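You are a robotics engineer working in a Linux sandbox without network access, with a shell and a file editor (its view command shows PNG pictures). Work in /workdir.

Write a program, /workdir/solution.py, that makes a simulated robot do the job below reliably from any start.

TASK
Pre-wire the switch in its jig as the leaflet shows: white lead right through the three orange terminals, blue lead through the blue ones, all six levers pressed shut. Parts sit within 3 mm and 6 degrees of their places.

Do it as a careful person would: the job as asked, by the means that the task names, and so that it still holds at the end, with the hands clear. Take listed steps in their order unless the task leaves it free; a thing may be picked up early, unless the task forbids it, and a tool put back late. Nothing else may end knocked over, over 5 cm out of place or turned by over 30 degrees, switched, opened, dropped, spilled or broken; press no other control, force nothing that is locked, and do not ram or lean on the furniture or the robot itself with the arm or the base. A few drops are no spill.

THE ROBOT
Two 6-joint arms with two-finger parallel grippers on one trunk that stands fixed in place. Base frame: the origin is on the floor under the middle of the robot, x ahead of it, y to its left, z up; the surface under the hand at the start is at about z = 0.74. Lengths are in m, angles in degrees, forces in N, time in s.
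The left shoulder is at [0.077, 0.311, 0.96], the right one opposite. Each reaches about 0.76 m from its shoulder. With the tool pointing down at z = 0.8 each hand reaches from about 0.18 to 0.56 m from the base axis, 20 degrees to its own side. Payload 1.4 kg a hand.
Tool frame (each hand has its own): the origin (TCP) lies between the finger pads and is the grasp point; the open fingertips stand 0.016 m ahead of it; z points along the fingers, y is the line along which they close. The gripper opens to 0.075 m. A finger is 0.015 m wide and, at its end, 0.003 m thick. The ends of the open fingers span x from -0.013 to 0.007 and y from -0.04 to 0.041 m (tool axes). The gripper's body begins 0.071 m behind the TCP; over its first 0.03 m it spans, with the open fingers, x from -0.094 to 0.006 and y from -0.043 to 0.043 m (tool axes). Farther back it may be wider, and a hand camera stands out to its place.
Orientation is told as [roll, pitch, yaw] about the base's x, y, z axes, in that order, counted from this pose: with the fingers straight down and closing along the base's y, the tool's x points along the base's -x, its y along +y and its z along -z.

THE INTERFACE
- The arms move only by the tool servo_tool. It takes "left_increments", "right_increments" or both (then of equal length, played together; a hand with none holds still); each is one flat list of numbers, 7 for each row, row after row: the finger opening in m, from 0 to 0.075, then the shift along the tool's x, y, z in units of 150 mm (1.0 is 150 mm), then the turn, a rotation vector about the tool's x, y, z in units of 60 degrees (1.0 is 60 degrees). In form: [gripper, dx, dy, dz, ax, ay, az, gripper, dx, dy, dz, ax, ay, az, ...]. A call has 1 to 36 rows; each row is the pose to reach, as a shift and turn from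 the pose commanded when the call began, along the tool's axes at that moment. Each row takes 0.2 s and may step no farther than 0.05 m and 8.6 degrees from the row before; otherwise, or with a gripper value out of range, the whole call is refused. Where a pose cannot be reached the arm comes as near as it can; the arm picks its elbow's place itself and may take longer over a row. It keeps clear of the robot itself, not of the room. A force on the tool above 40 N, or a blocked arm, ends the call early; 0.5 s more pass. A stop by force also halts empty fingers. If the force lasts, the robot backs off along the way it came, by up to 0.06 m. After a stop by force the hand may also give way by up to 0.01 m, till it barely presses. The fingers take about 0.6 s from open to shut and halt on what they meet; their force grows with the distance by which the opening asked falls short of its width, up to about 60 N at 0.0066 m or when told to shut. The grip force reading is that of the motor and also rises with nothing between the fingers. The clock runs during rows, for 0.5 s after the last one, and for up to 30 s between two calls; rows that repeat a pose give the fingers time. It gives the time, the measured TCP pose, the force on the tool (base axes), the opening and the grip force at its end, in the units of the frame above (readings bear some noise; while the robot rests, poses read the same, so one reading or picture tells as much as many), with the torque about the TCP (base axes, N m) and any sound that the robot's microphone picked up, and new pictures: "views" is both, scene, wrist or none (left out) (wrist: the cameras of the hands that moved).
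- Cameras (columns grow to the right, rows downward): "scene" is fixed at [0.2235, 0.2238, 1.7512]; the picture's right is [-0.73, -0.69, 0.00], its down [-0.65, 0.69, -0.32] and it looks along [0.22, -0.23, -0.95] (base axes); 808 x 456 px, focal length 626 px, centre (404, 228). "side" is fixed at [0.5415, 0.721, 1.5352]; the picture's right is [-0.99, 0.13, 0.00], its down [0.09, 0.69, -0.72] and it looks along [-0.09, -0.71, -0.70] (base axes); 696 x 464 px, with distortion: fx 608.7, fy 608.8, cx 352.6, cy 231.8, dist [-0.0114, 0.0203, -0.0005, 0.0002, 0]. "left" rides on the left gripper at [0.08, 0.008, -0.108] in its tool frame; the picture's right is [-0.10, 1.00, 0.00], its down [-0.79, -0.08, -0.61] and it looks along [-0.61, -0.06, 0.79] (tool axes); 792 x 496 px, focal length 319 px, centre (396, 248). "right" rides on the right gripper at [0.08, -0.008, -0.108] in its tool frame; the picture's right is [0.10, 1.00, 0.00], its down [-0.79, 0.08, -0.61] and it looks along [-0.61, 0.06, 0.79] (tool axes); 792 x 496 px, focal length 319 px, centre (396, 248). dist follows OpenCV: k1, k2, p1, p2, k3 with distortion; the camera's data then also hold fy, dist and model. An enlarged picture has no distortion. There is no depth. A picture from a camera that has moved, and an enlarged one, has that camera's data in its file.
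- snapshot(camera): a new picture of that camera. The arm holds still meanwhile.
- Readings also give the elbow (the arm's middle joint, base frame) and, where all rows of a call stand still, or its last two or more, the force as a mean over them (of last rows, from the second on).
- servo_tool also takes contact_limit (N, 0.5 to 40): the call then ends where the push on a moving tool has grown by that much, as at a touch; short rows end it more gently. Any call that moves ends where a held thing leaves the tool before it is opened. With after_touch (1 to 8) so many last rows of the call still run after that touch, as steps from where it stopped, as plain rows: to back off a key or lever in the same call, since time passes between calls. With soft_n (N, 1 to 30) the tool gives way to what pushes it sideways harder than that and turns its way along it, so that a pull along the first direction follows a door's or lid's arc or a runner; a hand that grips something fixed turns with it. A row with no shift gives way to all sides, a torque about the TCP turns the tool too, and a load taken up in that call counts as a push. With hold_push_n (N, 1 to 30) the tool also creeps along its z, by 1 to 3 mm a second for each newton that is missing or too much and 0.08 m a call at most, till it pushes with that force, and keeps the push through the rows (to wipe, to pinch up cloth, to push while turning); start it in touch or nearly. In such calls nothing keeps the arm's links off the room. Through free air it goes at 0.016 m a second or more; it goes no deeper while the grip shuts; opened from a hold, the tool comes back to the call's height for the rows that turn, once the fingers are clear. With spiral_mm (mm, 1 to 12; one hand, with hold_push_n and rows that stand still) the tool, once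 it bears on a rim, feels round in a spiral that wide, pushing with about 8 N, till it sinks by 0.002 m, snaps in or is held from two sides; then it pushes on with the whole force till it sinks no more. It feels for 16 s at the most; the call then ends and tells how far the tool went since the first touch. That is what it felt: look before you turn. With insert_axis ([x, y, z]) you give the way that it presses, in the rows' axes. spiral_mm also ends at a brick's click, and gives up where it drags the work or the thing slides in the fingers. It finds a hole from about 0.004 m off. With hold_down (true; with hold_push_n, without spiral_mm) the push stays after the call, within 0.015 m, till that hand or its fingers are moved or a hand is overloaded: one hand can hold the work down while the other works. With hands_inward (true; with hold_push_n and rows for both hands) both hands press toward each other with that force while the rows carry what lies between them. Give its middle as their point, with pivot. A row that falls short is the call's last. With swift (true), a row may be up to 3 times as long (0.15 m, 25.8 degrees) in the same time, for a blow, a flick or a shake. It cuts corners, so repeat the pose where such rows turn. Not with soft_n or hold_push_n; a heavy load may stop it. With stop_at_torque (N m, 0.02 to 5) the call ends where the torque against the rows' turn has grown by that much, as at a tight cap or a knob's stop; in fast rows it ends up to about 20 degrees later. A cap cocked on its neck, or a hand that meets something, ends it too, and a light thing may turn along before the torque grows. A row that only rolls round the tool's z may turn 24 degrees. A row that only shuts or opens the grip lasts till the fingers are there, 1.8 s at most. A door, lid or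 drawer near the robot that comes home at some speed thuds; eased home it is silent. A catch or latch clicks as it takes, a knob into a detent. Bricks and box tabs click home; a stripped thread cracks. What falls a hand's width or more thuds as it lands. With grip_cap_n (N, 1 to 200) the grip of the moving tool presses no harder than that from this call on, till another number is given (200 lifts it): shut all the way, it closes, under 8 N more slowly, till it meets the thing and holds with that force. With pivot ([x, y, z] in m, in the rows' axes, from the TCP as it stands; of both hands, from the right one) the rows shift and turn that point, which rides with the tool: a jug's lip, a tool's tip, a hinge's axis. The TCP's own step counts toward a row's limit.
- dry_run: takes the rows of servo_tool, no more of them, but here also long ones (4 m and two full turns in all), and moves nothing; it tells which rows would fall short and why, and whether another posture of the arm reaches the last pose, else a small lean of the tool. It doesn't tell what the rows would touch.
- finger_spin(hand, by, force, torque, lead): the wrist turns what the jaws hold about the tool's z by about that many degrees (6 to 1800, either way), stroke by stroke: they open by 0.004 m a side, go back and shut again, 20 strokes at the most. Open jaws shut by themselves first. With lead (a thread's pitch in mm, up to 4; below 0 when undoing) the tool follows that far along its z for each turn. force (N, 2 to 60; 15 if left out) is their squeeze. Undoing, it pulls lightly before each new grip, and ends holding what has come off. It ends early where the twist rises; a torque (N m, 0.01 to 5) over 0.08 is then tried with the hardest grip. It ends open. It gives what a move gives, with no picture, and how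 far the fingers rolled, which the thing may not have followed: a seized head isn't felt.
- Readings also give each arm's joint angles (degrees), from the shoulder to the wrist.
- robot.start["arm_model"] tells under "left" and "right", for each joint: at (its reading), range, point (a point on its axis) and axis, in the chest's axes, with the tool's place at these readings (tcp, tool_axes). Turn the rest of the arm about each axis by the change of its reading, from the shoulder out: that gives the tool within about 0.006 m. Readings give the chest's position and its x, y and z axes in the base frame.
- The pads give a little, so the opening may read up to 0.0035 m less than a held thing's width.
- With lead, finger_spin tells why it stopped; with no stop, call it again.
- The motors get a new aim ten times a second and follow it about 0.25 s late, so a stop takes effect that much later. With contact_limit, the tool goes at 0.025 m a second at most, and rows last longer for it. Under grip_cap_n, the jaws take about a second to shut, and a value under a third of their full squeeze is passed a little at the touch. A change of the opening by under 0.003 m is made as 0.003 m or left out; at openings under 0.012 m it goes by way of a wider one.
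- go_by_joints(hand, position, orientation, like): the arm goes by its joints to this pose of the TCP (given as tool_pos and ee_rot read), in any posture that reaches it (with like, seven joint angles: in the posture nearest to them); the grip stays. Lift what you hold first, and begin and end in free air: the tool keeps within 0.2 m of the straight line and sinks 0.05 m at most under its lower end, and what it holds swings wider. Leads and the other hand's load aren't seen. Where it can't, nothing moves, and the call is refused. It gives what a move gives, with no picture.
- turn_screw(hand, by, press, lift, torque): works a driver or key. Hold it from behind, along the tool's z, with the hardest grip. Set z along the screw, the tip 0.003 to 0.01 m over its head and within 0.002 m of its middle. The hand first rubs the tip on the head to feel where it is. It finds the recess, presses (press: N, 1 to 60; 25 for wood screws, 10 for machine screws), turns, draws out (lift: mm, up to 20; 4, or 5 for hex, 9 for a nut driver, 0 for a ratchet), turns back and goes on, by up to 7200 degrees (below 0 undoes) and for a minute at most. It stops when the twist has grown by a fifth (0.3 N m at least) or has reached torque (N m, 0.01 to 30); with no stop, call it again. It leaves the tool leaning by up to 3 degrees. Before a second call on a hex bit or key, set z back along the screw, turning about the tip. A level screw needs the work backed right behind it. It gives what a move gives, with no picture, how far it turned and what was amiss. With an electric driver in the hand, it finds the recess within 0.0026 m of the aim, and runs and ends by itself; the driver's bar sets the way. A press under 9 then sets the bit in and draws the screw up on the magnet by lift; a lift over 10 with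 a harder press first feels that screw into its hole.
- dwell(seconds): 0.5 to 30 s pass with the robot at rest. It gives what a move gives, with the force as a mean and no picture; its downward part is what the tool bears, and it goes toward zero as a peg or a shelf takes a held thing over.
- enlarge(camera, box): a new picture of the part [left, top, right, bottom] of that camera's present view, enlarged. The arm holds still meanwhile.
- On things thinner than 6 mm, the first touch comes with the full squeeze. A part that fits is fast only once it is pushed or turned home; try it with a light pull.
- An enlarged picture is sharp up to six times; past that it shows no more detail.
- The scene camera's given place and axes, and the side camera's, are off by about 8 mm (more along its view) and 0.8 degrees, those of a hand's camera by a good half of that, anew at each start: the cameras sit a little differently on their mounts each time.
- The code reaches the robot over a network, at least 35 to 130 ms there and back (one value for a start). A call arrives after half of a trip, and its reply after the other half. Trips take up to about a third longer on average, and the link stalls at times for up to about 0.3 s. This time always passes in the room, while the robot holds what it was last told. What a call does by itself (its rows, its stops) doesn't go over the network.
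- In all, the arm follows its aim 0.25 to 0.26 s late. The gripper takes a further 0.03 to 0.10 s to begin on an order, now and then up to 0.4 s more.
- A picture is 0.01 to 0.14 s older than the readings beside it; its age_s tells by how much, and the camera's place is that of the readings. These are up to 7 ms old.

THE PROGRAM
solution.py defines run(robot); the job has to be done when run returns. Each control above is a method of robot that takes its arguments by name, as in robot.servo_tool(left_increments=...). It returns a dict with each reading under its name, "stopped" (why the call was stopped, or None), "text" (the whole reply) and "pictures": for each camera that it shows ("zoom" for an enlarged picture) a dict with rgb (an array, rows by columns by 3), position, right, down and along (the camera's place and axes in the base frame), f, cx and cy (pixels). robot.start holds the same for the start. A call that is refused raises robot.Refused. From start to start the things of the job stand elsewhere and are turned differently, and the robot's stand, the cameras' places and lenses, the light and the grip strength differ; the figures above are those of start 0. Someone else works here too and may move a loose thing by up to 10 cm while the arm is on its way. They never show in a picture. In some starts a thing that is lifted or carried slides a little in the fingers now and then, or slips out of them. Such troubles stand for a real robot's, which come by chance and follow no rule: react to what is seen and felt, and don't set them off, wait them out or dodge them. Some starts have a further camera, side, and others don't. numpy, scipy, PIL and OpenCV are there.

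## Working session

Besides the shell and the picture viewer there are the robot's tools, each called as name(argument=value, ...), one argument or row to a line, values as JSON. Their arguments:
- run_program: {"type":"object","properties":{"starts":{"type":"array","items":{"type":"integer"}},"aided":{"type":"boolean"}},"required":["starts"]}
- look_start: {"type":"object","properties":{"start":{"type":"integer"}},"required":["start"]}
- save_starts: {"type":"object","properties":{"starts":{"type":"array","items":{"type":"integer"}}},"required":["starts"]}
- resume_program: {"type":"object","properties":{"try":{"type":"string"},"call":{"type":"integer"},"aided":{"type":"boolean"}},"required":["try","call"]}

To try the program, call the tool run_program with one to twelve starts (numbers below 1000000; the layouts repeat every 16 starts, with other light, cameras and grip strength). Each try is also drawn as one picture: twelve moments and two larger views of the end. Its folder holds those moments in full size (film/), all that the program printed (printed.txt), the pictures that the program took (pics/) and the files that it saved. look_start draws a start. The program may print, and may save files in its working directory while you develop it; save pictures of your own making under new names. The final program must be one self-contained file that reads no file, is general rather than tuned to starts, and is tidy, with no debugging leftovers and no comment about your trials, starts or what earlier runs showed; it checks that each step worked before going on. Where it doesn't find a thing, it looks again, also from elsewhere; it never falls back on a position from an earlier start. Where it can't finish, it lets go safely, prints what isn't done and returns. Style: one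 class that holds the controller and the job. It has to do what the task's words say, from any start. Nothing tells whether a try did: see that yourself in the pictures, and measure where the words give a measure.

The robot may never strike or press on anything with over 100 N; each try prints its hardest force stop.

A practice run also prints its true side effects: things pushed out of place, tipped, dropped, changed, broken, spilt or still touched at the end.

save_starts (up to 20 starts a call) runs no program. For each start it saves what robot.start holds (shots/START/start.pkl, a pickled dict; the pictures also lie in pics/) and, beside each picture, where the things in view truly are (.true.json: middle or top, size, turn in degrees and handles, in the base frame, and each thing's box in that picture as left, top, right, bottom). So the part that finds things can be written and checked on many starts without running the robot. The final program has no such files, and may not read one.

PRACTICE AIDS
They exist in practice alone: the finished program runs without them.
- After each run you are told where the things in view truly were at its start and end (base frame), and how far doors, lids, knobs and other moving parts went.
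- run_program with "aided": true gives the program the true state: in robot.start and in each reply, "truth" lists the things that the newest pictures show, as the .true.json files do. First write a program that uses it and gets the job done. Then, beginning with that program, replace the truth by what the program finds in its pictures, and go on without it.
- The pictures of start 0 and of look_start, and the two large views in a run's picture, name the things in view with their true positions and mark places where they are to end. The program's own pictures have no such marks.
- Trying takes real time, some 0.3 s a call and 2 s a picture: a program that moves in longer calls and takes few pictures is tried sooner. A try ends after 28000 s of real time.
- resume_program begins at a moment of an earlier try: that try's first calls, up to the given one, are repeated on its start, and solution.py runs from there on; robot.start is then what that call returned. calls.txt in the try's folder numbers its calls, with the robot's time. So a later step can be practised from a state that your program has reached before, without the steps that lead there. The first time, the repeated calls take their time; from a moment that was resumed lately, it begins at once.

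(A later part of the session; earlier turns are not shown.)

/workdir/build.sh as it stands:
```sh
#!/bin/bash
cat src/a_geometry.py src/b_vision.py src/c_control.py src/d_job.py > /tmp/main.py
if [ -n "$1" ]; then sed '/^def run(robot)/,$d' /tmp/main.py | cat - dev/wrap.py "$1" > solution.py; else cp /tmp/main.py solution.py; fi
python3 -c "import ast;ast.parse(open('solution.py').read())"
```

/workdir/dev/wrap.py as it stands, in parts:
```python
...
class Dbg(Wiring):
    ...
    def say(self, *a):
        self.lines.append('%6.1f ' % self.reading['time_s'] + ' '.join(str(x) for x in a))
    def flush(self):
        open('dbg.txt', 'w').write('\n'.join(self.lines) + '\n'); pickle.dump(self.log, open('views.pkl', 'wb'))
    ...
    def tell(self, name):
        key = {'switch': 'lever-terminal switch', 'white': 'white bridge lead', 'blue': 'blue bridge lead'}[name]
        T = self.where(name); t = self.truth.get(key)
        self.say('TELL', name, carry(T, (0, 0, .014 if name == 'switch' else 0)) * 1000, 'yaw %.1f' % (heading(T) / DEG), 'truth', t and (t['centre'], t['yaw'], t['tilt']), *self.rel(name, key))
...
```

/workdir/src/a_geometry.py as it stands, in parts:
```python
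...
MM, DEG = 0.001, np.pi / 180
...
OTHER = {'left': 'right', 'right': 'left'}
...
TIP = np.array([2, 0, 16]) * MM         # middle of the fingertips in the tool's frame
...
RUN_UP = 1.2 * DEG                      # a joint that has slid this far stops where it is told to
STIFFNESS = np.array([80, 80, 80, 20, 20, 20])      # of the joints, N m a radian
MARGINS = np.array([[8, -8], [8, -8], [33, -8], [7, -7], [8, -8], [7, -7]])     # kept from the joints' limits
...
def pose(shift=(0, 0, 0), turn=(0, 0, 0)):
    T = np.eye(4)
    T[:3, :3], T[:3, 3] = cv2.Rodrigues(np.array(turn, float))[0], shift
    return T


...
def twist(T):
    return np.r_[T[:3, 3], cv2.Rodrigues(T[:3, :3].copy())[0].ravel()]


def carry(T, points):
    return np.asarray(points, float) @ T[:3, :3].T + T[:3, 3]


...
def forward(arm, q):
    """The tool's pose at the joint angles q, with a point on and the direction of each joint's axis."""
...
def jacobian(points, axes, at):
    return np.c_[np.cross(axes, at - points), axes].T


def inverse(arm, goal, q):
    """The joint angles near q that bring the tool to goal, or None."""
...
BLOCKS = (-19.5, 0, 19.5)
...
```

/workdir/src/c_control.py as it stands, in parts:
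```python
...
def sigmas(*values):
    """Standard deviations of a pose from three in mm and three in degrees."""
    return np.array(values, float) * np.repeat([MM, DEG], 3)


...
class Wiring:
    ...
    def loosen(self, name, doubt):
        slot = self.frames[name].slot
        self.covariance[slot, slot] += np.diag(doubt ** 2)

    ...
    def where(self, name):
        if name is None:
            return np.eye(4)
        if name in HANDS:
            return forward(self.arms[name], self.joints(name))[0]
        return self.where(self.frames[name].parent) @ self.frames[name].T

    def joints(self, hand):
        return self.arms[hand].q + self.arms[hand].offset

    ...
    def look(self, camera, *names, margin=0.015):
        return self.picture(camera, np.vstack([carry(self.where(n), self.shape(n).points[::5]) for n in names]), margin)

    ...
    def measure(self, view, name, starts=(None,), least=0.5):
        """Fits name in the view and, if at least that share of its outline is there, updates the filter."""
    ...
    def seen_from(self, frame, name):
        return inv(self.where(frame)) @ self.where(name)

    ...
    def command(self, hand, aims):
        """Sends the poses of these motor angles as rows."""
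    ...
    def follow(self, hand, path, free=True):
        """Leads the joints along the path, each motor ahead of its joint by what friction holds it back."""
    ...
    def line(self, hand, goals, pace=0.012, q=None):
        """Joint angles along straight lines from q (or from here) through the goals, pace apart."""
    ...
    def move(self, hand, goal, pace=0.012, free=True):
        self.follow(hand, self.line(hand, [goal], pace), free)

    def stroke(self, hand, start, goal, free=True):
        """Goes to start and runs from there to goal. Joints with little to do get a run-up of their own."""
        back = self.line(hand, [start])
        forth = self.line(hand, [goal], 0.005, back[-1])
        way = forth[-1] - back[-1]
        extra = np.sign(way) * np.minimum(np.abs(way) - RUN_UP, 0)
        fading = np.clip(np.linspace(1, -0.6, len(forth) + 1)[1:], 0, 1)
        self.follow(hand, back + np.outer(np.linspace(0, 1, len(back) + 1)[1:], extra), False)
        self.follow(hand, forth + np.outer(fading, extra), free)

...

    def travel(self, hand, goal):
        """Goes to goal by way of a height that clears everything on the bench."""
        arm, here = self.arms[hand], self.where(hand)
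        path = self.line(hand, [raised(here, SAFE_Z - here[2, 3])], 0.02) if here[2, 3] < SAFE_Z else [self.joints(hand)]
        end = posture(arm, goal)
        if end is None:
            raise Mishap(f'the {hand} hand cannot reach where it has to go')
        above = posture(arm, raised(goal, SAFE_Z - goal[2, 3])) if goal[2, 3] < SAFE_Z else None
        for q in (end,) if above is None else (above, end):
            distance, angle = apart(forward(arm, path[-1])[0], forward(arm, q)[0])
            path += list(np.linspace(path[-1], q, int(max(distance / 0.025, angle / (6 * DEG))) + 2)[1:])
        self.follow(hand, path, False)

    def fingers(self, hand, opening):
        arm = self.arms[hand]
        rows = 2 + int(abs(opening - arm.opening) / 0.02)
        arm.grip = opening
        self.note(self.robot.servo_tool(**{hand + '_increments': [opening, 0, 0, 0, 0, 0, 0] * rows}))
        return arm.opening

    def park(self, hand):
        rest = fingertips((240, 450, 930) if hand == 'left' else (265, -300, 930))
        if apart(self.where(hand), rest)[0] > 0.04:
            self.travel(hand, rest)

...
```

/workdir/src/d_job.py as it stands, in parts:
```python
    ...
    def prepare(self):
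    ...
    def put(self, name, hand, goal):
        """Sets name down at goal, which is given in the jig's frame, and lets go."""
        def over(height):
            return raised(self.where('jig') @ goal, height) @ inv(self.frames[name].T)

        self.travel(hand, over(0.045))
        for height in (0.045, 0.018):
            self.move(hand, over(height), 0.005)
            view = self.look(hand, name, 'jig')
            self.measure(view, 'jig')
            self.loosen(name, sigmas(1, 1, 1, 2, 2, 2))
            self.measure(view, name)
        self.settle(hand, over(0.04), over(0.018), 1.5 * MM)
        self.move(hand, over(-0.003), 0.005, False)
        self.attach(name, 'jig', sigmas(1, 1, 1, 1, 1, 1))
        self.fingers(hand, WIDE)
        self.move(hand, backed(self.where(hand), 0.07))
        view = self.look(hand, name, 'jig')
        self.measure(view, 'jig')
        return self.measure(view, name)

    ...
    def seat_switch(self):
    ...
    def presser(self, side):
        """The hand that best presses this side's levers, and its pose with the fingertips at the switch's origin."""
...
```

View /tmp/m.png

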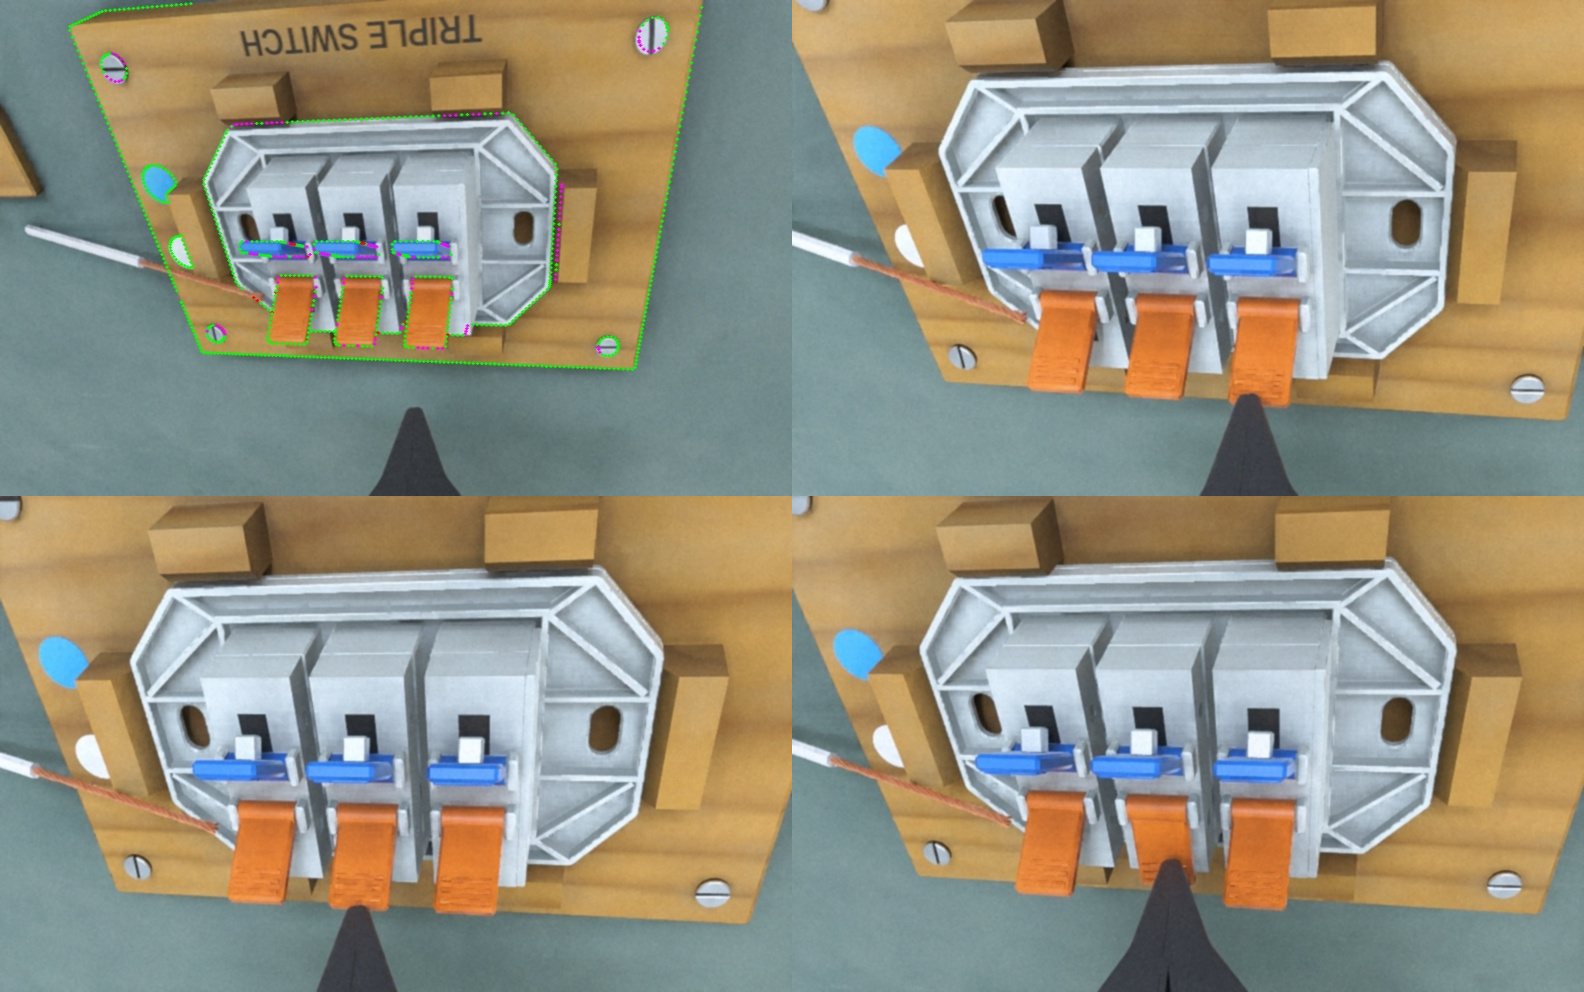

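```bash
cd /workdir && python3 - <<'E'
def sub(f,a,b,n=1):
    s=open(f).read(); assert s.count(a)>=1,(f,a); s=s.replace(a,b) if n==0 else s.replace(a,b,n); open(f,'w').write(s)
A,C,D='src/a_geometry.py','src/c_control.py','src/d_job.py'
sub(A,"STIFFNESS = np.array([80, 80, 80, 20, 20, 20])","STIFFNESS = np.array([80, 80, 80, 10, 10, 10])")
s=open(C).read(); i=s.index("    def stroke("); j=s.index("    def travel(")
s=s[:i]+'''    def stroke(self, hand, start, goal):
        """Goes to start and runs from there to goal. Joints with little to do get a run-up of their own."""
        back = self.line(hand, [start])
        end = self.line(hand, [goal], q=back[-1])[-1]
        way = end - back[-1]
        extra = np.sign(way) * np.minimum(np.abs(way) - RUN_UP, 0)
        back = back + np.outer(np.linspace(0, 1, len(back) + 1)[1:], extra)
        self.follow(hand, back, False)
        self.follow(hand, np.linspace(back[-1], end, 7)[1:])

    def settle(self, hand, start, goal, frame, within, point=TIP):
        """Repeats a stroke through free air until this point of the hand is within so many mm along the frame's axes."""
        for attempt in range(5):
            miss = (carry(self.where(hand), point) - carry(goal, point)) @ self.where(frame)[:3, :3]
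            if norm(miss / MM / within) < 1 + 0.1 * attempt:
                return
            self.stroke(hand, start, goal)

    def push(self, hand, q, forces, point=TIP):
        """Sets the motors so far beyond the posture q that this point of the hand bears on with these forces."""
        arm = self.arms[hand]
        T, points, axes = forward(arm, q)
        torques = np.array(forces) @ jacobian(points, axes, carry(T, point))[:3]
        self.command(hand, q - arm.offset + arm.lag[:, 0] + torques / STIFFNESS)

'''+s[j:]
open(C,'w').write(s)
sub(D,"self.settle(hand, over(0.04), over(0.018), 1.5 * MM)","self.settle(hand, over(0.04), over(0.018), 'jig', (1.3, 1.3, 4))")
E
cat > dev/x8.py <<'E'
def run(robot):
    w = Dbg(robot); w.verbose = True; rec = []
    try:
        w.prepare(); w.seat_switch(); w.tell('switch'); w.say('in jig', twist(w.frames['switch'].T) * U)
        for side, angles in ((1, (15, 25, 35)), (-1, (20, 25, 30))):
          hand, tool = w.presser(side); arm = w.arms[hand]; w.say('presser', hand, tool[:3, 2]); w.park(OTHER[hand]); w.fingers(hand, 0)
          for k, x in enumerate(BLOCKS[::-1] if hand == 'right' else BLOCKS):
            def at(y, z): return w.where('switch') @ pose(np.array([x, y * side, z]) * MM) @ tool
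            if k == 0: w.travel(hand, at(10, 75))
            view = w.look(hand, 'jig'); w.measure(view, 'jig'); w.loosen('switch', sigmas(1, 1, .2, .2, .2, 1)); w.measure(view, 'switch')
            w.settle(hand, at(8, 74), at(13, 51), 'switch', (2.5, 1.5, 3))
            view = w.look(hand, 'jig'); w.measure(view, 'jig'); w.measure(view, 'switch')
            w.say('AT', carry(w.seen_from('switch', hand), TIP) * 1000)
            w.move(hand, at(14, 43), .004, False); q = w.joints(hand)
            a = angles[k] * DEG; d = w.where('switch')[:3, :3] @ [0, side * np.sin(a), -np.cos(a)]
            for F in (2, 3.5, 5, 6.5, 8, 10, 12):
                w.push(hand, q, [F * d] * 4); aim = inverse(arm, arm.stand.T @ arm.command, arm.q)
                r = w.reading; T, P, A = forward(arm, w.joints(hand)); tau = jacobian(P, A, T[:3, 3]).T @ np.r_[r[hand + '_contact_force'], r[hand + '_wrist_torque']]
                rec.append((aim - arm.q, tau))
                w.look(hand, 'switch'); s = w.truth['lever-terminal switch']
                w.say('F', angles[k], F, 'tip', carry(w.seen_from('switch', hand), TIP) * 1000, 'read', r[hand + '_contact_force'], [k['now'] for n, k in sorted(w.truth.items()) if ('orange t' if side > 0 else 'blue t') in n], s['centre'], s['tilt'])
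                if 'click' in r['text']: break
            w.move(hand, w.where(hand), free=False); w.move(hand, at(12, 75), free=False)
            if 'click' in r['text']: w.levers[side, x] = 0
        view = w.look(hand, 'jig'); w.measure(view, 'jig'); w.measure(view, 'switch')
    finally: w.flush(); pickle.dump(rec, open('rec.pkl', 'wb'))
E
./build.sh dev/x8.py; cat > dev/show.sh <<'E'
#!/bin/bash
pat=$1; shift
for r in "$@"; do echo == $r; grep -a "$pat" $r/dbg.txt | sed 's/TELL white.*in switch/   /;s/TELL blue.*in switch/   /' | cut -c1-${W:-170}; done
E
chmod +x dev/show.sh
```

```text
(no output)
```

run_program(
  starts=[0,5],
  aided=true,
)

```text
start 0: the program ran to its end; ended at 234 s after 180 calls; force stops 0; side effects: none; picture: runs/023_start0/film.png
truly, at the start (base frame, m): lever-terminal switch middle [0.519, 0.211, 0.754], turned 152.0 degrees; white bridge lead middle [0.452, -0.14, 0.765], turned -90.0 degrees; blue bridge lead middle [0.408, -0.14, 0.765], turned -90.0 degrees; grey bell push module middle [0.42, 0.44, 0.757], turned -90.0 degrees; white socket module middle [0.42, 0.385, 0.757], turned -90.0 degrees; cream switch module middle [0.42, 0.33, 0.757], turned -90.0 degrees; red pigtail middle [0.511, 0.434, 0.788], turned -90.0 degrees; brown pigtail middle [0.511, 0.402, 0.788], turned -90.0 degrees; white pigtail middle [0.512, 0.368, 0.788], turned -90.0 degrees; blue pigtail middle [0.547, 0.434, 0.788], turned -90.0 degrees; green pigtail middle [0.547, 0.4, 0.788], turned -90.0 degrees; black pigtail middle [0.548, 0.368, 0.788], turned -90.0 degrees; yellow pigtail middle [0.548, 0.336, 0.788], turned -90.0 degrees; first blue terminal lever middle [0.506, 0.229, 0.776], turned to 60.0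 degrees (shut 0.0, open 60.0); first orange terminal lever middle [0.498, 0.212, 0.776], turned to 60.0 degrees (shut 0.0, open 60.0); white face plate middle [0.44, 0.755, 0.757], turned -90.0 degrees
truly, at the end (base frame, m): lever-terminal switch middle [0.628, 0.058, 0.754], turned -109.0 degrees; white bridge lead middle [0.452, -0.14, 0.765], turned -90.0 degrees; blue bridge lead middle [0.408, -0.14, 0.765], turned -90.0 degrees; first blue terminal lever middle [0.612, 0.043, 0.776], turned to 60.0 degrees (shut 0.0, open 60.0); second blue terminal lever middle [0.619, 0.061, 0.776], turned to 59.9 degrees (shut 0.0, open 60.0); first orange terminal lever middle [0.63, 0.036, 0.776], turned to 60.0 degrees (shut 0.0, open 60.0); third blue terminal lever middle [0.625, 0.079, 0.776], turned to 60.0 degrees (shut 0.0, open 60.0); second orange terminal lever middle [0.637, 0.055, 0.776], turned to 60.0 degrees (shut 0.0, open 60.0); third orange terminal lever middle [0.643, 0.073, 0.776], turned to 60.0 degrees (shut 0.0, open 60.0); triple switch leaflet middle [0.769, 0.116, 0.873], turned -85.0 degrees; cream switch module middle [0.42, 0.33, 0.757], turned -90.0 degrees; yellow pigtail middle [0.548, 0.336, 0.788], turned -90.0 degrees; white pigtail middle [0.512, 0.368, 0.788], turned -90.0 degrees; black pigtail middle [0.548, 0.368, 0.788], turned -90.0 degrees; white socket module middle [0.42, 0.385, 0.757], turned -90.0 degrees; brown pigtail middle [0.511, 0.402, 0.788], turned -90.0 degrees
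truly, parts that move: first blue terminal lever turns from 0 (shut) to 60 (open) degrees: 60 at the start, 60 to 60 on the way, 60 at the end; first orange terminal lever turns from 0 (shut) to 60 (open) degrees: 60 at the start, 60 to 60 on the way, 60 at the end; second orange terminal lever turns from 0 (shut) to 60 (open) degrees: 60 at the start, 58.2 to 60 on the way, 60 at the end; third orange terminal lever turns from 0 (shut) to 60 (open) degrees: 60 at the start, 58.5 to 60 on the way, 60 at the end; second blue terminal lever turns from 0 (shut) to 60 (open) degrees: 60 at the start, 59.9 to 60 on the way, 59.9 at the end; third blue terminal lever turns from 0 (shut) to 60 (open) degrees: 60 at the start, 60 to 60 on the way, 60 at the end

start 5: the program ran to its end; ended at 244 s after 184 calls; force stops 0; side effects: none; picture: runs/023_start5/film.png
truly, at the start (base frame, m): lever-terminal switch middle [0.423, 0.184, 0.754], turned 98.0 degrees; white bridge lead middle [0.452, -0.19, 0.765], turned -90.0 degrees; blue bridge lead middle [0.408, -0.19, 0.765], turned -90.0 degrees; third orange terminal lever middle [0.416, 0.163, 0.776], turned to 60.0 degrees (shut 0.0, open 60.0); second orange terminal lever middle [0.414, 0.183, 0.776], turned to 60.0 degrees (shut 0.0, open 60.0); third blue terminal lever middle [0.435, 0.166, 0.776], turned to 60.0 degrees (shut 0.0, open 60.0); first orange terminal lever middle [0.411, 0.202, 0.776], turned to 60.0 degrees (shut 0.0, open 60.0); second blue terminal lever middle [0.432, 0.185, 0.776], turned to 60.0 degrees (shut 0.0, open 60.0); first blue terminal lever middle [0.43, 0.205, 0.776], turned to 60.0 degrees (shut 0.0, open 60.0); cream switch module middle [0.42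, 0.28, 0.757], turned -90.0 degrees; triple switch leaflet middle [0.65, -0.135, 0.873], turned -90.0 degrees; white socket module middle [0.42, 0.335, 0.757], turned -90.0 degrees; white pigtail middle [0.512, 0.318, 0.788], turned -90.0 degrees; yellow pigtail middle [0.548, 0.286, 0.788], turned -90.0 degrees; black pigtail middle [0.548, 0.318, 0.788], turned -90.0 degrees; brown pigtail middle [0.512, 0.352, 0.788], turned -90.0 degrees
truly, at the end (base frame, m): lever-terminal switch middle [0.474, -0.001, 0.772], turned -90.0 degrees; white bridge lead middle [0.452, -0.19, 0.765], turned -90.0 degrees; blue bridge lead middle [0.408, -0.19, 0.765], turned -90.0 degrees; third blue terminal lever middle [0.465, 0.019, 0.794], turned to 59.6 degrees (shut 0.0, open 60.0); third orange terminal lever middle [0.484, 0.019, 0.794], turned to 60.0 degrees (shut 0.0, open 60.0); second orange terminal lever middle [0.484, -0.001, 0.794], turned to 60.0 degrees (shut 0.0, open 60.0); second blue terminal lever middle [0.461, -0.001, 0.787], turned to 0.0 degrees (shut 0.0, open 60.0); first blue terminal lever middle [0.465, -0.02, 0.794], turned to 59.9 degrees (shut 0.0, open 60.0); first orange terminal lever middle [0.488, -0.02, 0.787], turned to -0.0 degrees (shut 0.0, open 60.0); triple switch leaflet middle [0.65, -0.135, 0.873], turned -90.0 degrees; grey bell push module middle [0.42, 0.39, 0.757], turned -90.0 degrees; cream switch module middle [0.42, 0.28, 0.757], turned -90.0 degrees; white socket module middle [0.42, 0.335, 0.757], turned -90.0 degrees; yellow pigtail middle [0.548, 0.286, 0.788], turned -90.0 degrees; white pigtail middle [0.512, 0.318, 0.788], turned -90.0 degrees; red pigtail middle [0.511, 0.384, 0.788], turned -90.0 degrees
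truly, parts that move: third orange terminal lever turns from 0 (shut) to 60 (open) degrees: 60 at the start, 58.6 to 60 on the way, 60 at the end; second orange terminal lever turns from 0 (shut) to 60 (open) degrees: 60 at the start, 58.5 to 60 on the way, 60 at the end; third blue terminal lever turns from 0 (shut) to 60 (open) degrees: 60 at the start, 59.5 to 60 on the way, 59.6 at the end; first orange terminal lever turns from 0 (shut) to 60 (open) degrees: 60 at the start, 0 to 60 on the way, -0 at the end; second blue terminal lever turns from 0 (shut) to 60 (open) degrees: 60 at the start, 0 to 60 on the way, 0 at the end; first blue terminal lever turns from 0 (shut) to 60 (open) degrees: 60 at the start, 58.1 to 60 on the way, 59.9 at the end
```

```bash
cd /workdir; dev/show.sh " F [0-9]\|REPLY\|AT \|presser\|FAIL" runs/023_start0 runs/023_start5 | grep -v follow
```

```text
== runs/023_start0
  65.4 presser left [ 0.21  0.14 -0.97]
  74.6 AT [-17.99  12.18  51.31]
  78.2 F 15 2 tip [-20.58  15.61  45.79] read [-1.5, 0.5, 1.1] [60.0, 60.0, 59.9] [0.476, 0.05, 0.772] 0
  79.8 F 15 3.5 tip [-20.8   15.95  45.72] read [-0.1, 0.3, 1.6] [60.0, 60.0, 59.9] [0.476, 0.05, 0.772] 0
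  81.4 F 15 5 tip [-21.    16.25  45.41] read [-0.7, -0.2, 2.3] [60.0, 60.0, 59.8] [0.476, 0.05, 0.772] 1
  83.2 F 15 6.5 tip [-21.54  16.49  45.23] read [-0.6, 0.7, 3.0] [60.0, 60.0, 59.6] [0.476, 0.05, 0.772] 1
  84.8 F 15 8 tip [-21.64  16.89  45.03] read [-2.1, 0.0, 4.7] [60.0, 60.0, 59.5] [0.476, 0.05, 0.772] 1
  86.4 F 15 10 tip [-21.68  23.86  44.37] read [-1.8, -0.1, 6.1] [60.0, 60.0, 58.9] [0.477, 0.05, 0.775] 12
  88.0 F 15 12 tip [-21.88  23.98  44.1 ] read [-2.4, 1.4, 7.7] [60.0, 60.0, 58.5] [0.477, 0.05, 0.775] 12
  95.9 AT [-1.45 13.58 52.61]
  99.5 F 25 2 tip [ 0.83 16.77 45.97] read [-1.7, 1.3, 0.4] [60.0, 59.6, 59.7] [0.476, 0.05, 0.772] 0
 101.1 F 25 3.5 tip [ 0.11 18.31 45.87] read [-1.6, 1.1, 0.9] [60.0, 59.0, 59.7] [0.476, 0.05, 0.772] 1
 102.7 F 25 5 tip [-0.62 21.65 45.84] read [-1.9, 0.9, 1.4] [60.0, 58.6, 59.8] [0.476, 0.05, 0.773] 6
 104.3 F 25 6.5 tip [-0.9  25.78 45.43] read [-2.5, 0.4, 2.1] [60.0, 58.7, 59.8] [0.477, 0.05, 0.775] 11
 106.2 F 25 8 tip [-0.64 35.89 45.51] read [0.1, -0.7, 1.7] [60.0, 58.5, 59.9] [0.481, 0.05, 0.781] 27
 107.8 F 25 10 tip [-0.93 43.   43.45] read [0.1, 0.1, 3.1] [60.0, 58.2, 59.9] [0.484, 0.05, 0.784] 38
 109.4 F 25 12 tip [-6.47 41.64 26.93] read [-0.4, -0.5, 1.2] [60.0, 59.6, 59.9] [0.478, 0.051, 0.788] 76
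 113.2 v34 left camera switch FAIL share 0.01 n 4 inn [-0.12 -0.05 -0.   -0.    0.01 -0.13] sig [1.07 1.22 1.51 0.28 0.28 1.03] chi 0.2
 134.2 v35 left camera switch FAIL share 0.01 n 4 inn [-0.04  0.07 -0.18  0.    0.    0.01] sig [1.05 1.24 1.48 0.28 0.3  1.03] chi 0.1
 134.2 AT [23.69 14.02 57.77]
 138.2 F 35 2 tip [25.06 15.42 57.65] read [-2.7, 0.5, 4.2] [60.0, 60.0, 60.0] [0.495, 0.053, 0.788] 105
 139.8 F 35 3.5 tip [24.85 16.86 58.55] read [-3.1, 1.0, 3.8] [60.0, 60.0, 60.0] [0.496, 0.052, 0.788] 107
 141.4 F 35 5 tip [26.75 21.42 58.97] read [-3.1, 0.8, 9.1] [60.0, 60.0, 60.0] [0.497, 0.051, 0.79] 112
 143.0 F 35 6.5 tip [25.29 41.7  59.26] read [-1.4, 0.8, 3.5] [60.0, 60.0, 60.0] [0.507, 0.052, 0.792] 135
 144.7 F 35 8 tip [24.24 51.51 58.1 ] read [-2.0, 1.5, 4.2] [60.0, 60.0, 60.0] [0.513, 0.053, 0.792] 146
 146.3 F 35 10 tip [20.89 62.12 52.01] read [-1.4, 0.1, 3.4] [60.0, 60.0, 60.0] [0.521, 0.054, 0.792] 162
 147.9 F 35 12 tip [19.17 68.15 49.77] read [0.2, 0.6, 2.3] [60.0, 60.0, 60.0] [0.524, 0.055, 0.791] 169
 151.8 presser left [ 0.21  0.14 -0.97]
 155.6 v43 left camera switch FAIL share 0.00 n 0 inn [ 0.03 -0.01  0.    0.    0.   -0.01] sig [1.5  1.66 1.49 0.35 0.36 1.43] chi 0.0
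 168.8 v44 left camera switch FAIL share 0.00 n 0 inn [ 0.02 -0.01  0.    0.    0.   -0.  ] sig [1.5  1.67 1.43 0.35 0.36 1.43] chi 0.0
 168.8 AT [-19.49 -13.07  49.19]
 172.2 F 20 2 tip [-21.03 -16.03  42.36] read [0.6, 0.0, 0.1] [60.0, 59.9, 60.0] [0.628, 0.058, 0.754] 0
 173.8 F 20 3.5 tip [-22.52 -20.5   41.77] read [-1.2, 0.1, 0.7] [60.0, 59.9, 60.0] [0.628, 0.058, 0.754] 0
 175.4 F 20 5 tip [-24.97 -24.23  39.69] read [0.0, 0.0, -0.5] [60.0, 59.9, 60.0] [0.628, 0.058, 0.754] 0
 177.0 F 20 6.5 tip [-27.81 -30.5   34.57] read [-0.7, -0.1, 1.3] [60.0, 59.9, 60.0] [0.628, 0.058, 0.754] 0
 178.6 F 20 8 tip [-31.05 -37.59  29.57] read [-0.6, 0.4, 1.1] [60.0, 59.9, 60.0] [0.628, 0.058, 0.754] 0
 180.2 F 20 10 tip [-34.97 -47.01  21.72] read [0.1, 0.2, 1.2] [60.0, 59.9, 60.0] [0.628, 0.058, 0.754] 0
 181.9 F 20 12 tip [-39.13 -57.18  14.37] read [-0.3, 0.7, 0.3] [60.0, 59.9, 60.0] [0.628, 0.058, 0.754] 0
 186.1 v52 left camera switch FAIL share 0.00 n 0 inn [ 0. -0.  0.  0.  0. -0.] sig [1.8  1.93 1.6  0.4  0.41 1.75] chi 0.0
 190.6 v53 left camera switch FAIL share 0.00 n 1 inn [ 0.08 -0.03  0.01  0.    0.   -0.02] sig [1.77 1.94 1.41 0.4  0.41 1.75] chi 0.0
 190.6 AT [ -1.12 -13.19  49.47]
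 194.0 F 25 2 tip [ -0.01 -16.87  42.96] read [-0.1, 0.0, -0.3] [60.0, 59.9, 60.0] [0.628, 0.058, 0.754] 0
 195.6 F 25 3.5 tip [ -1.26 -20.25  42.36] read [0.7, -0.3, -0.4] [60.0, 59.9, 60.0] [0.628, 0.058, 0.754] 0
 197.2 F 25 5 tip [ -4.28 -26.39  39.76] read [0.2, 0.6, 0.5] [60.0, 59.9, 60.0] [0.628, 0.058, 0.754] 0
 198.8 F 25 6.5 tip [ -7.34 -33.09  34.51] read [1.1, -0.2, -1.2] [60.0, 59.9, 60.0] [0.628, 0.058, 0.754] 0
 200.4 F 25 8 tip [-11.36 -41.21  29.58] read [-0.1, 0.3, 0.8] [60.0, 59.9, 60.0] [0.628, 0.058, 0.754] 0
 202.0 F 25 10 tip [-16.2  -54.94  20.4 ] read [-0.8, 0.4, 0.7] [60.0, 59.9, 60.0] [0.628, 0.058, 0.754] 0
 203.6 F 25 12 tip [-19.17 -62.04  17.74] read [0.5, 0.2, 0.1] [60.0, 59.9, 60.0] [0.628, 0.058, 0.754] 0
 207.9 v61 left camera switch FAIL share 0.00 n 0 inn [ 0.06 -0.02  0.01  0.    0.   -0.01] sig [2.04 2.18 1.61 0.45 0.45 2.01] chi 0.0
 216.7 v62 left camera switch FAIL share 0.00 n 0 inn [ 0.14 -0.02  0.    0.    0.   -0.02] sig [2.03 2.18 1.46 0.45 0.45 2.01] chi 0.1
 216.7 AT [ 20.41 -11.86  51.09]
 220.3 F 30 2 tip [ 18.97 -17.69  42.93] read [-0.2, 0.1, 0.1] [60.0, 59.9, 60.0] [0.628, 0.058, 0.754] 0
 221.9 F 30 3.5 tip [ 16.65 -22.37  42.6 ] read [0.2, 0.0, 0.9] [60.0, 59.9, 60.0] [0.628, 0.058, 0.754] 0
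 223.5 F 30 5 tip [ 12.45 -30.75  37.2 ] read [-0.3, 0.8, 0.2] [60.0, 59.9, 60.0] [0.628, 0.058, 0.754] 0
 225.1 F 30 6.5 tip [ 10.52 -35.18  34.7 ] read [-0.2, -0.5, 0.0] [60.0, 59.9, 60.0] [0.628, 0.058, 0.754] 0
 226.7 F 30 8 tip [  6.96 -46.12  28.2 ] read [0.6, 0.2, 0.4] [60.0, 59.9, 60.0] [0.628, 0.058, 0.754] 0
 228.4 F 30 10 tip [  3.07 -57.19  21.93] read [0.1, 0.8, 0.6] [60.0, 59.9, 60.0] [0.628, 0.058, 0.754] 0
 229.9 F 30 12 tip [ -2.06 -67.39  16.65] read [0.7, 0.3, 1.1] [60.0, 59.9, 60.0] [0.628, 0.058, 0.754] 0
 234.2 v70 left camera switch FAIL share 0.00 n 0 inn [-0.02 -0.01 -0.    0.   -0.   -0.  ] sig [2.02 2.18 1.64 0.45 0.46 2.01] chi 0.0
== runs/023_start5
 106.5 presser right [-0.4   0.14 -0.9 ]
 118.3 AT [22.   13.02 49.29]
 121.7 F 15 2 tip [21.14 15.08 46.26] read [0.1, 0.3, 0.5] [59.6, 60.0, 60.0] [0.475, 0.001, 0.772] 0
 123.3 F 15 3.5 tip [21.61 15.31 45.44] read [-0.7, -0.2, 0.4] [59.5, 60.0, 60.0] [0.475, 0.0, 0.772] 0
 124.8 F 15 5 tip [22.83 15.89 44.94] read [-0.3, -0.1, 2.8] [59.3, 60.0, 60.0] [0.475, 0.0, 0.772] 0
 126.4 F 15 6.5 tip [23.01 17.49 44.49] read [-0.4, 0.5, 3.9] [58.5, 60.0, 60.0] [0.475, 0.0, 0.772] 1
 128.0 F 15 8 tip [23.56 20.38 44.09] read [-0.1, 0.6, 4.9] [57.4, 60.0, 60.0] [0.476, 0.0, 0.773] 5
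 129.5 F 15 10 tip [24.29 24.45 42.95] read [-0.6, 0.9, 5.1] [57.1, 60.0, 60.0] [0.477, 0.0, 0.775] 11
 131.1 REPLY ['heard: click']
 131.1 F 15 12 tip [40.15 20.35 16.25] read [0.2, 0.2, 0.6] [0.0, 60.0, 60.0] [0.476, 0.001, 0.772] 0
 139.5 AT [-1.76 12.63 53.75]
 143.0 F 25 2 tip [-0.84 13.18 45.95] read [-0.3, -0.6, 0.9] [0.0, 59.5, 60.0] [0.475, 0.001, 0.772] 0
 144.6 F 25 3.5 tip [ 0.03 14.11 45.23] read [-0.2, 0.0, 1.7] [0.0, 59.5, 60.0] [0.476, 0.001, 0.772] 1
 146.2 F 25 5 tip [ 0.81 19.54 44.86] read [-0.1, -0.4, 3.2] [0.0, 58.8, 60.0] [0.477, 0.001, 0.774] 9
 147.7 F 25 6.5 tip [ 1.06 21.49 44.49] read [-1.1, -0.4, 2.3] [0.0, 59.1, 60.0] [0.477, 0.0, 0.775] 11
 149.3 F 25 8 tip [ 1.39 21.58 43.99] read [-2.2, 0.2, 2.6] [0.0, 59.1, 60.0] [0.477, 0.0, 0.775] 12
 150.9 F 25 10 tip [ 2.25 34.97 42.78] read [-0.5, 0.3, 3.4] [0.0, 58.5, 60.0] [0.483, -0.001, 0.783] 33
 152.4 F 25 12 tip [ 8.21 40.04 36.87] read [0.0, 1.4, 3.3] [0.0, 59.5, 60.0] [0.487, -0.002, 0.787] 53
 160.7 AT [-20.02  13.61  52.01]
 164.2 F 35 2 tip [-18.84  14.03  45.39] read [-1.4, 0.3, 0.8] [-0.0, 59.7, 59.5] [0.475, 0.0, 0.772] 1
 165.7 F 35 3.5 tip [-17.05  17.49  45.19] read [-3.3, -0.9, 1.1] [-0.0, 59.8, 59.1] [0.476, 0.0, 0.773] 3
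 167.3 F 35 5 tip [-15.43  24.86  44.94] read [-1.1, -0.8, 0.3] [-0.0, 59.8, 59.0] [0.477, -0.001, 0.775] 11
 168.9 F 35 6.5 tip [-15.07  29.02  44.81] read [0.0, 0.6, 3.0] [-0.0, 59.8, 58.6] [0.478, 0.0, 0.777] 17
 170.4 F 35 8 tip [-13.03  38.36  44.37] read [-0.5, 0.0, 2.6] [-0.0, 59.9, 59.1] [0.482, -0.001, 0.782] 30
 172.0 F 35 10 tip [-4.15 43.59 33.79] read [-1.2, -0.8, 0.2] [-0.0, 59.9, 59.7] [0.474, 0.0, 0.772] 0
 173.6 F 35 12 tip [ 1.15 47.47 28.43] read [-1.1, -0.6, 1.2] [-0.0, 59.9, 59.7] [0.474, 0.0, 0.772] 0
 177.3 presser right [-0.21  0.14 -0.97]
 185.2 AT [ 19.35 -11.87  51.86]
 188.8 F 20 2 tip [ 20.08 -14.45  45.3 ] read [2.0, 0.9, 2.0] [59.6, 60.0, 60.0] [0.474, 0.0, 0.772] 0
 190.4 F 20 3.5 tip [ 20.08 -15.49  44.92] read [2.3, 0.3, 2.3] [59.6, 60.0, 60.0] [0.474, 0.0, 0.772] 0
 192.0 F 20 5 tip [ 19.69 -16.31  44.34] read [1.2, 1.0, 4.7] [59.4, 60.0, 60.0] [0.474, 0.0, 0.772] 1
 193.5 F 20 6.5 tip [ 21.18 -23.81  43.8 ] read [0.8, 0.0, 4.3] [59.0, 60.0, 60.0] [0.473, -0.001, 0.775] 12
 195.1 F 20 8 tip [ 20.92 -24.72  43.32] read [2.1, 0.6, 6.4] [58.6, 60.0, 60.0] [0.473, -0.001, 0.775] 12
 196.7 F 20 10 tip [ 21.79 -28.82  42.88] read [0.3, 0.3, 6.0] [58.1, 60.0, 60.0] [0.472, -0.001, 0.777] 18
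 198.2 F 20 12 tip [ 38.95 -61.13  15.42] read [0.2, 0.6, -0.1] [59.7, 60.0, 60.0] [0.475, 0.0, 0.772] 0
 207.1 AT [  0.45 -12.19  50.81]
 210.6 F 25 2 tip [  0.12 -14.86  45.14] read [0.8, 0.0, 0.9] [59.8, 59.5, 60.0] [0.475, 0.0, 0.772] 0
 212.2 F 25 3.5 tip [  0.6  -18.52  45.07] read [0.8, -0.3, 1.1] [59.8, 59.2, 60.0] [0.474, 0.0, 0.773] 4
 213.7 F 25 5 tip [  2.02 -23.19  44.34] read [1.4, 1.3, 2.1] [59.8, 59.3, 60.0] [0.473, -0.001, 0.774] 9
 215.3 F 25 6.5 tip [  2.5  -25.67  43.86] read [1.5, 0.1, 4.0] [59.9, 59.0, 60.0] [0.473, -0.001, 0.775] 12
 216.9 F 25 8 tip [  2.85 -27.13  43.19] read [0.7, -0.2, 5.7] [59.9, 58.5, 60.0] [0.473, -0.001, 0.775] 12
 218.4 REPLY ['heard: click']
 218.4 F 25 10 tip [ 18.93 -60.6   18.55] read [-0.9, -0.8, 1.3] [59.9, 0.0, 60.0] [0.475, -0.001, 0.772] 0
 227.0 AT [-18.19 -13.44  49.58]
 230.3 F 30 2 tip [-21.49 -14.35  45.03] read [0.8, -0.1, 0.7] [59.9, 0.0, 59.5] [0.475, -0.001, 0.772] 0
 231.9 F 30 3.5 tip [-17.56 -24.08  44.41] read [-1.4, -1.0, 0.6] [59.9, 0.0, 59.6] [0.474, -0.001, 0.772] 0
 233.5 F 30 5 tip [-14.42 -29.42  41.44] read [0.9, -0.2, 0.7] [59.9, 0.0, 59.6] [0.474, -0.001, 0.772] 0
 235.0 F 30 6.5 tip [-12.35 -36.96  35.85] read [-0.5, 0.1, 0.6] [59.9, 0.0, 59.6] [0.474, -0.001, 0.772] 0
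 236.6 F 30 8 tip [ -6.55 -46.34  27.87] read [0.1, 0.0, 0.9] [59.9, 0.0, 59.6] [0.474, -0.001, 0.772] 0
 238.2 F 30 10 tip [ -1.62 -57.37  22.54] read [0.6, 0.0, 0.2] [59.9, 0.0, 59.6] [0.474, -0.001, 0.772] 0
 239.8 F 30 12 tip [  2.62 -69.    16.24] read [-0.6, -1.4, 0.0] [59.9, 0.0, 59.6] [0.474, -0.001, 0.772] 0
```

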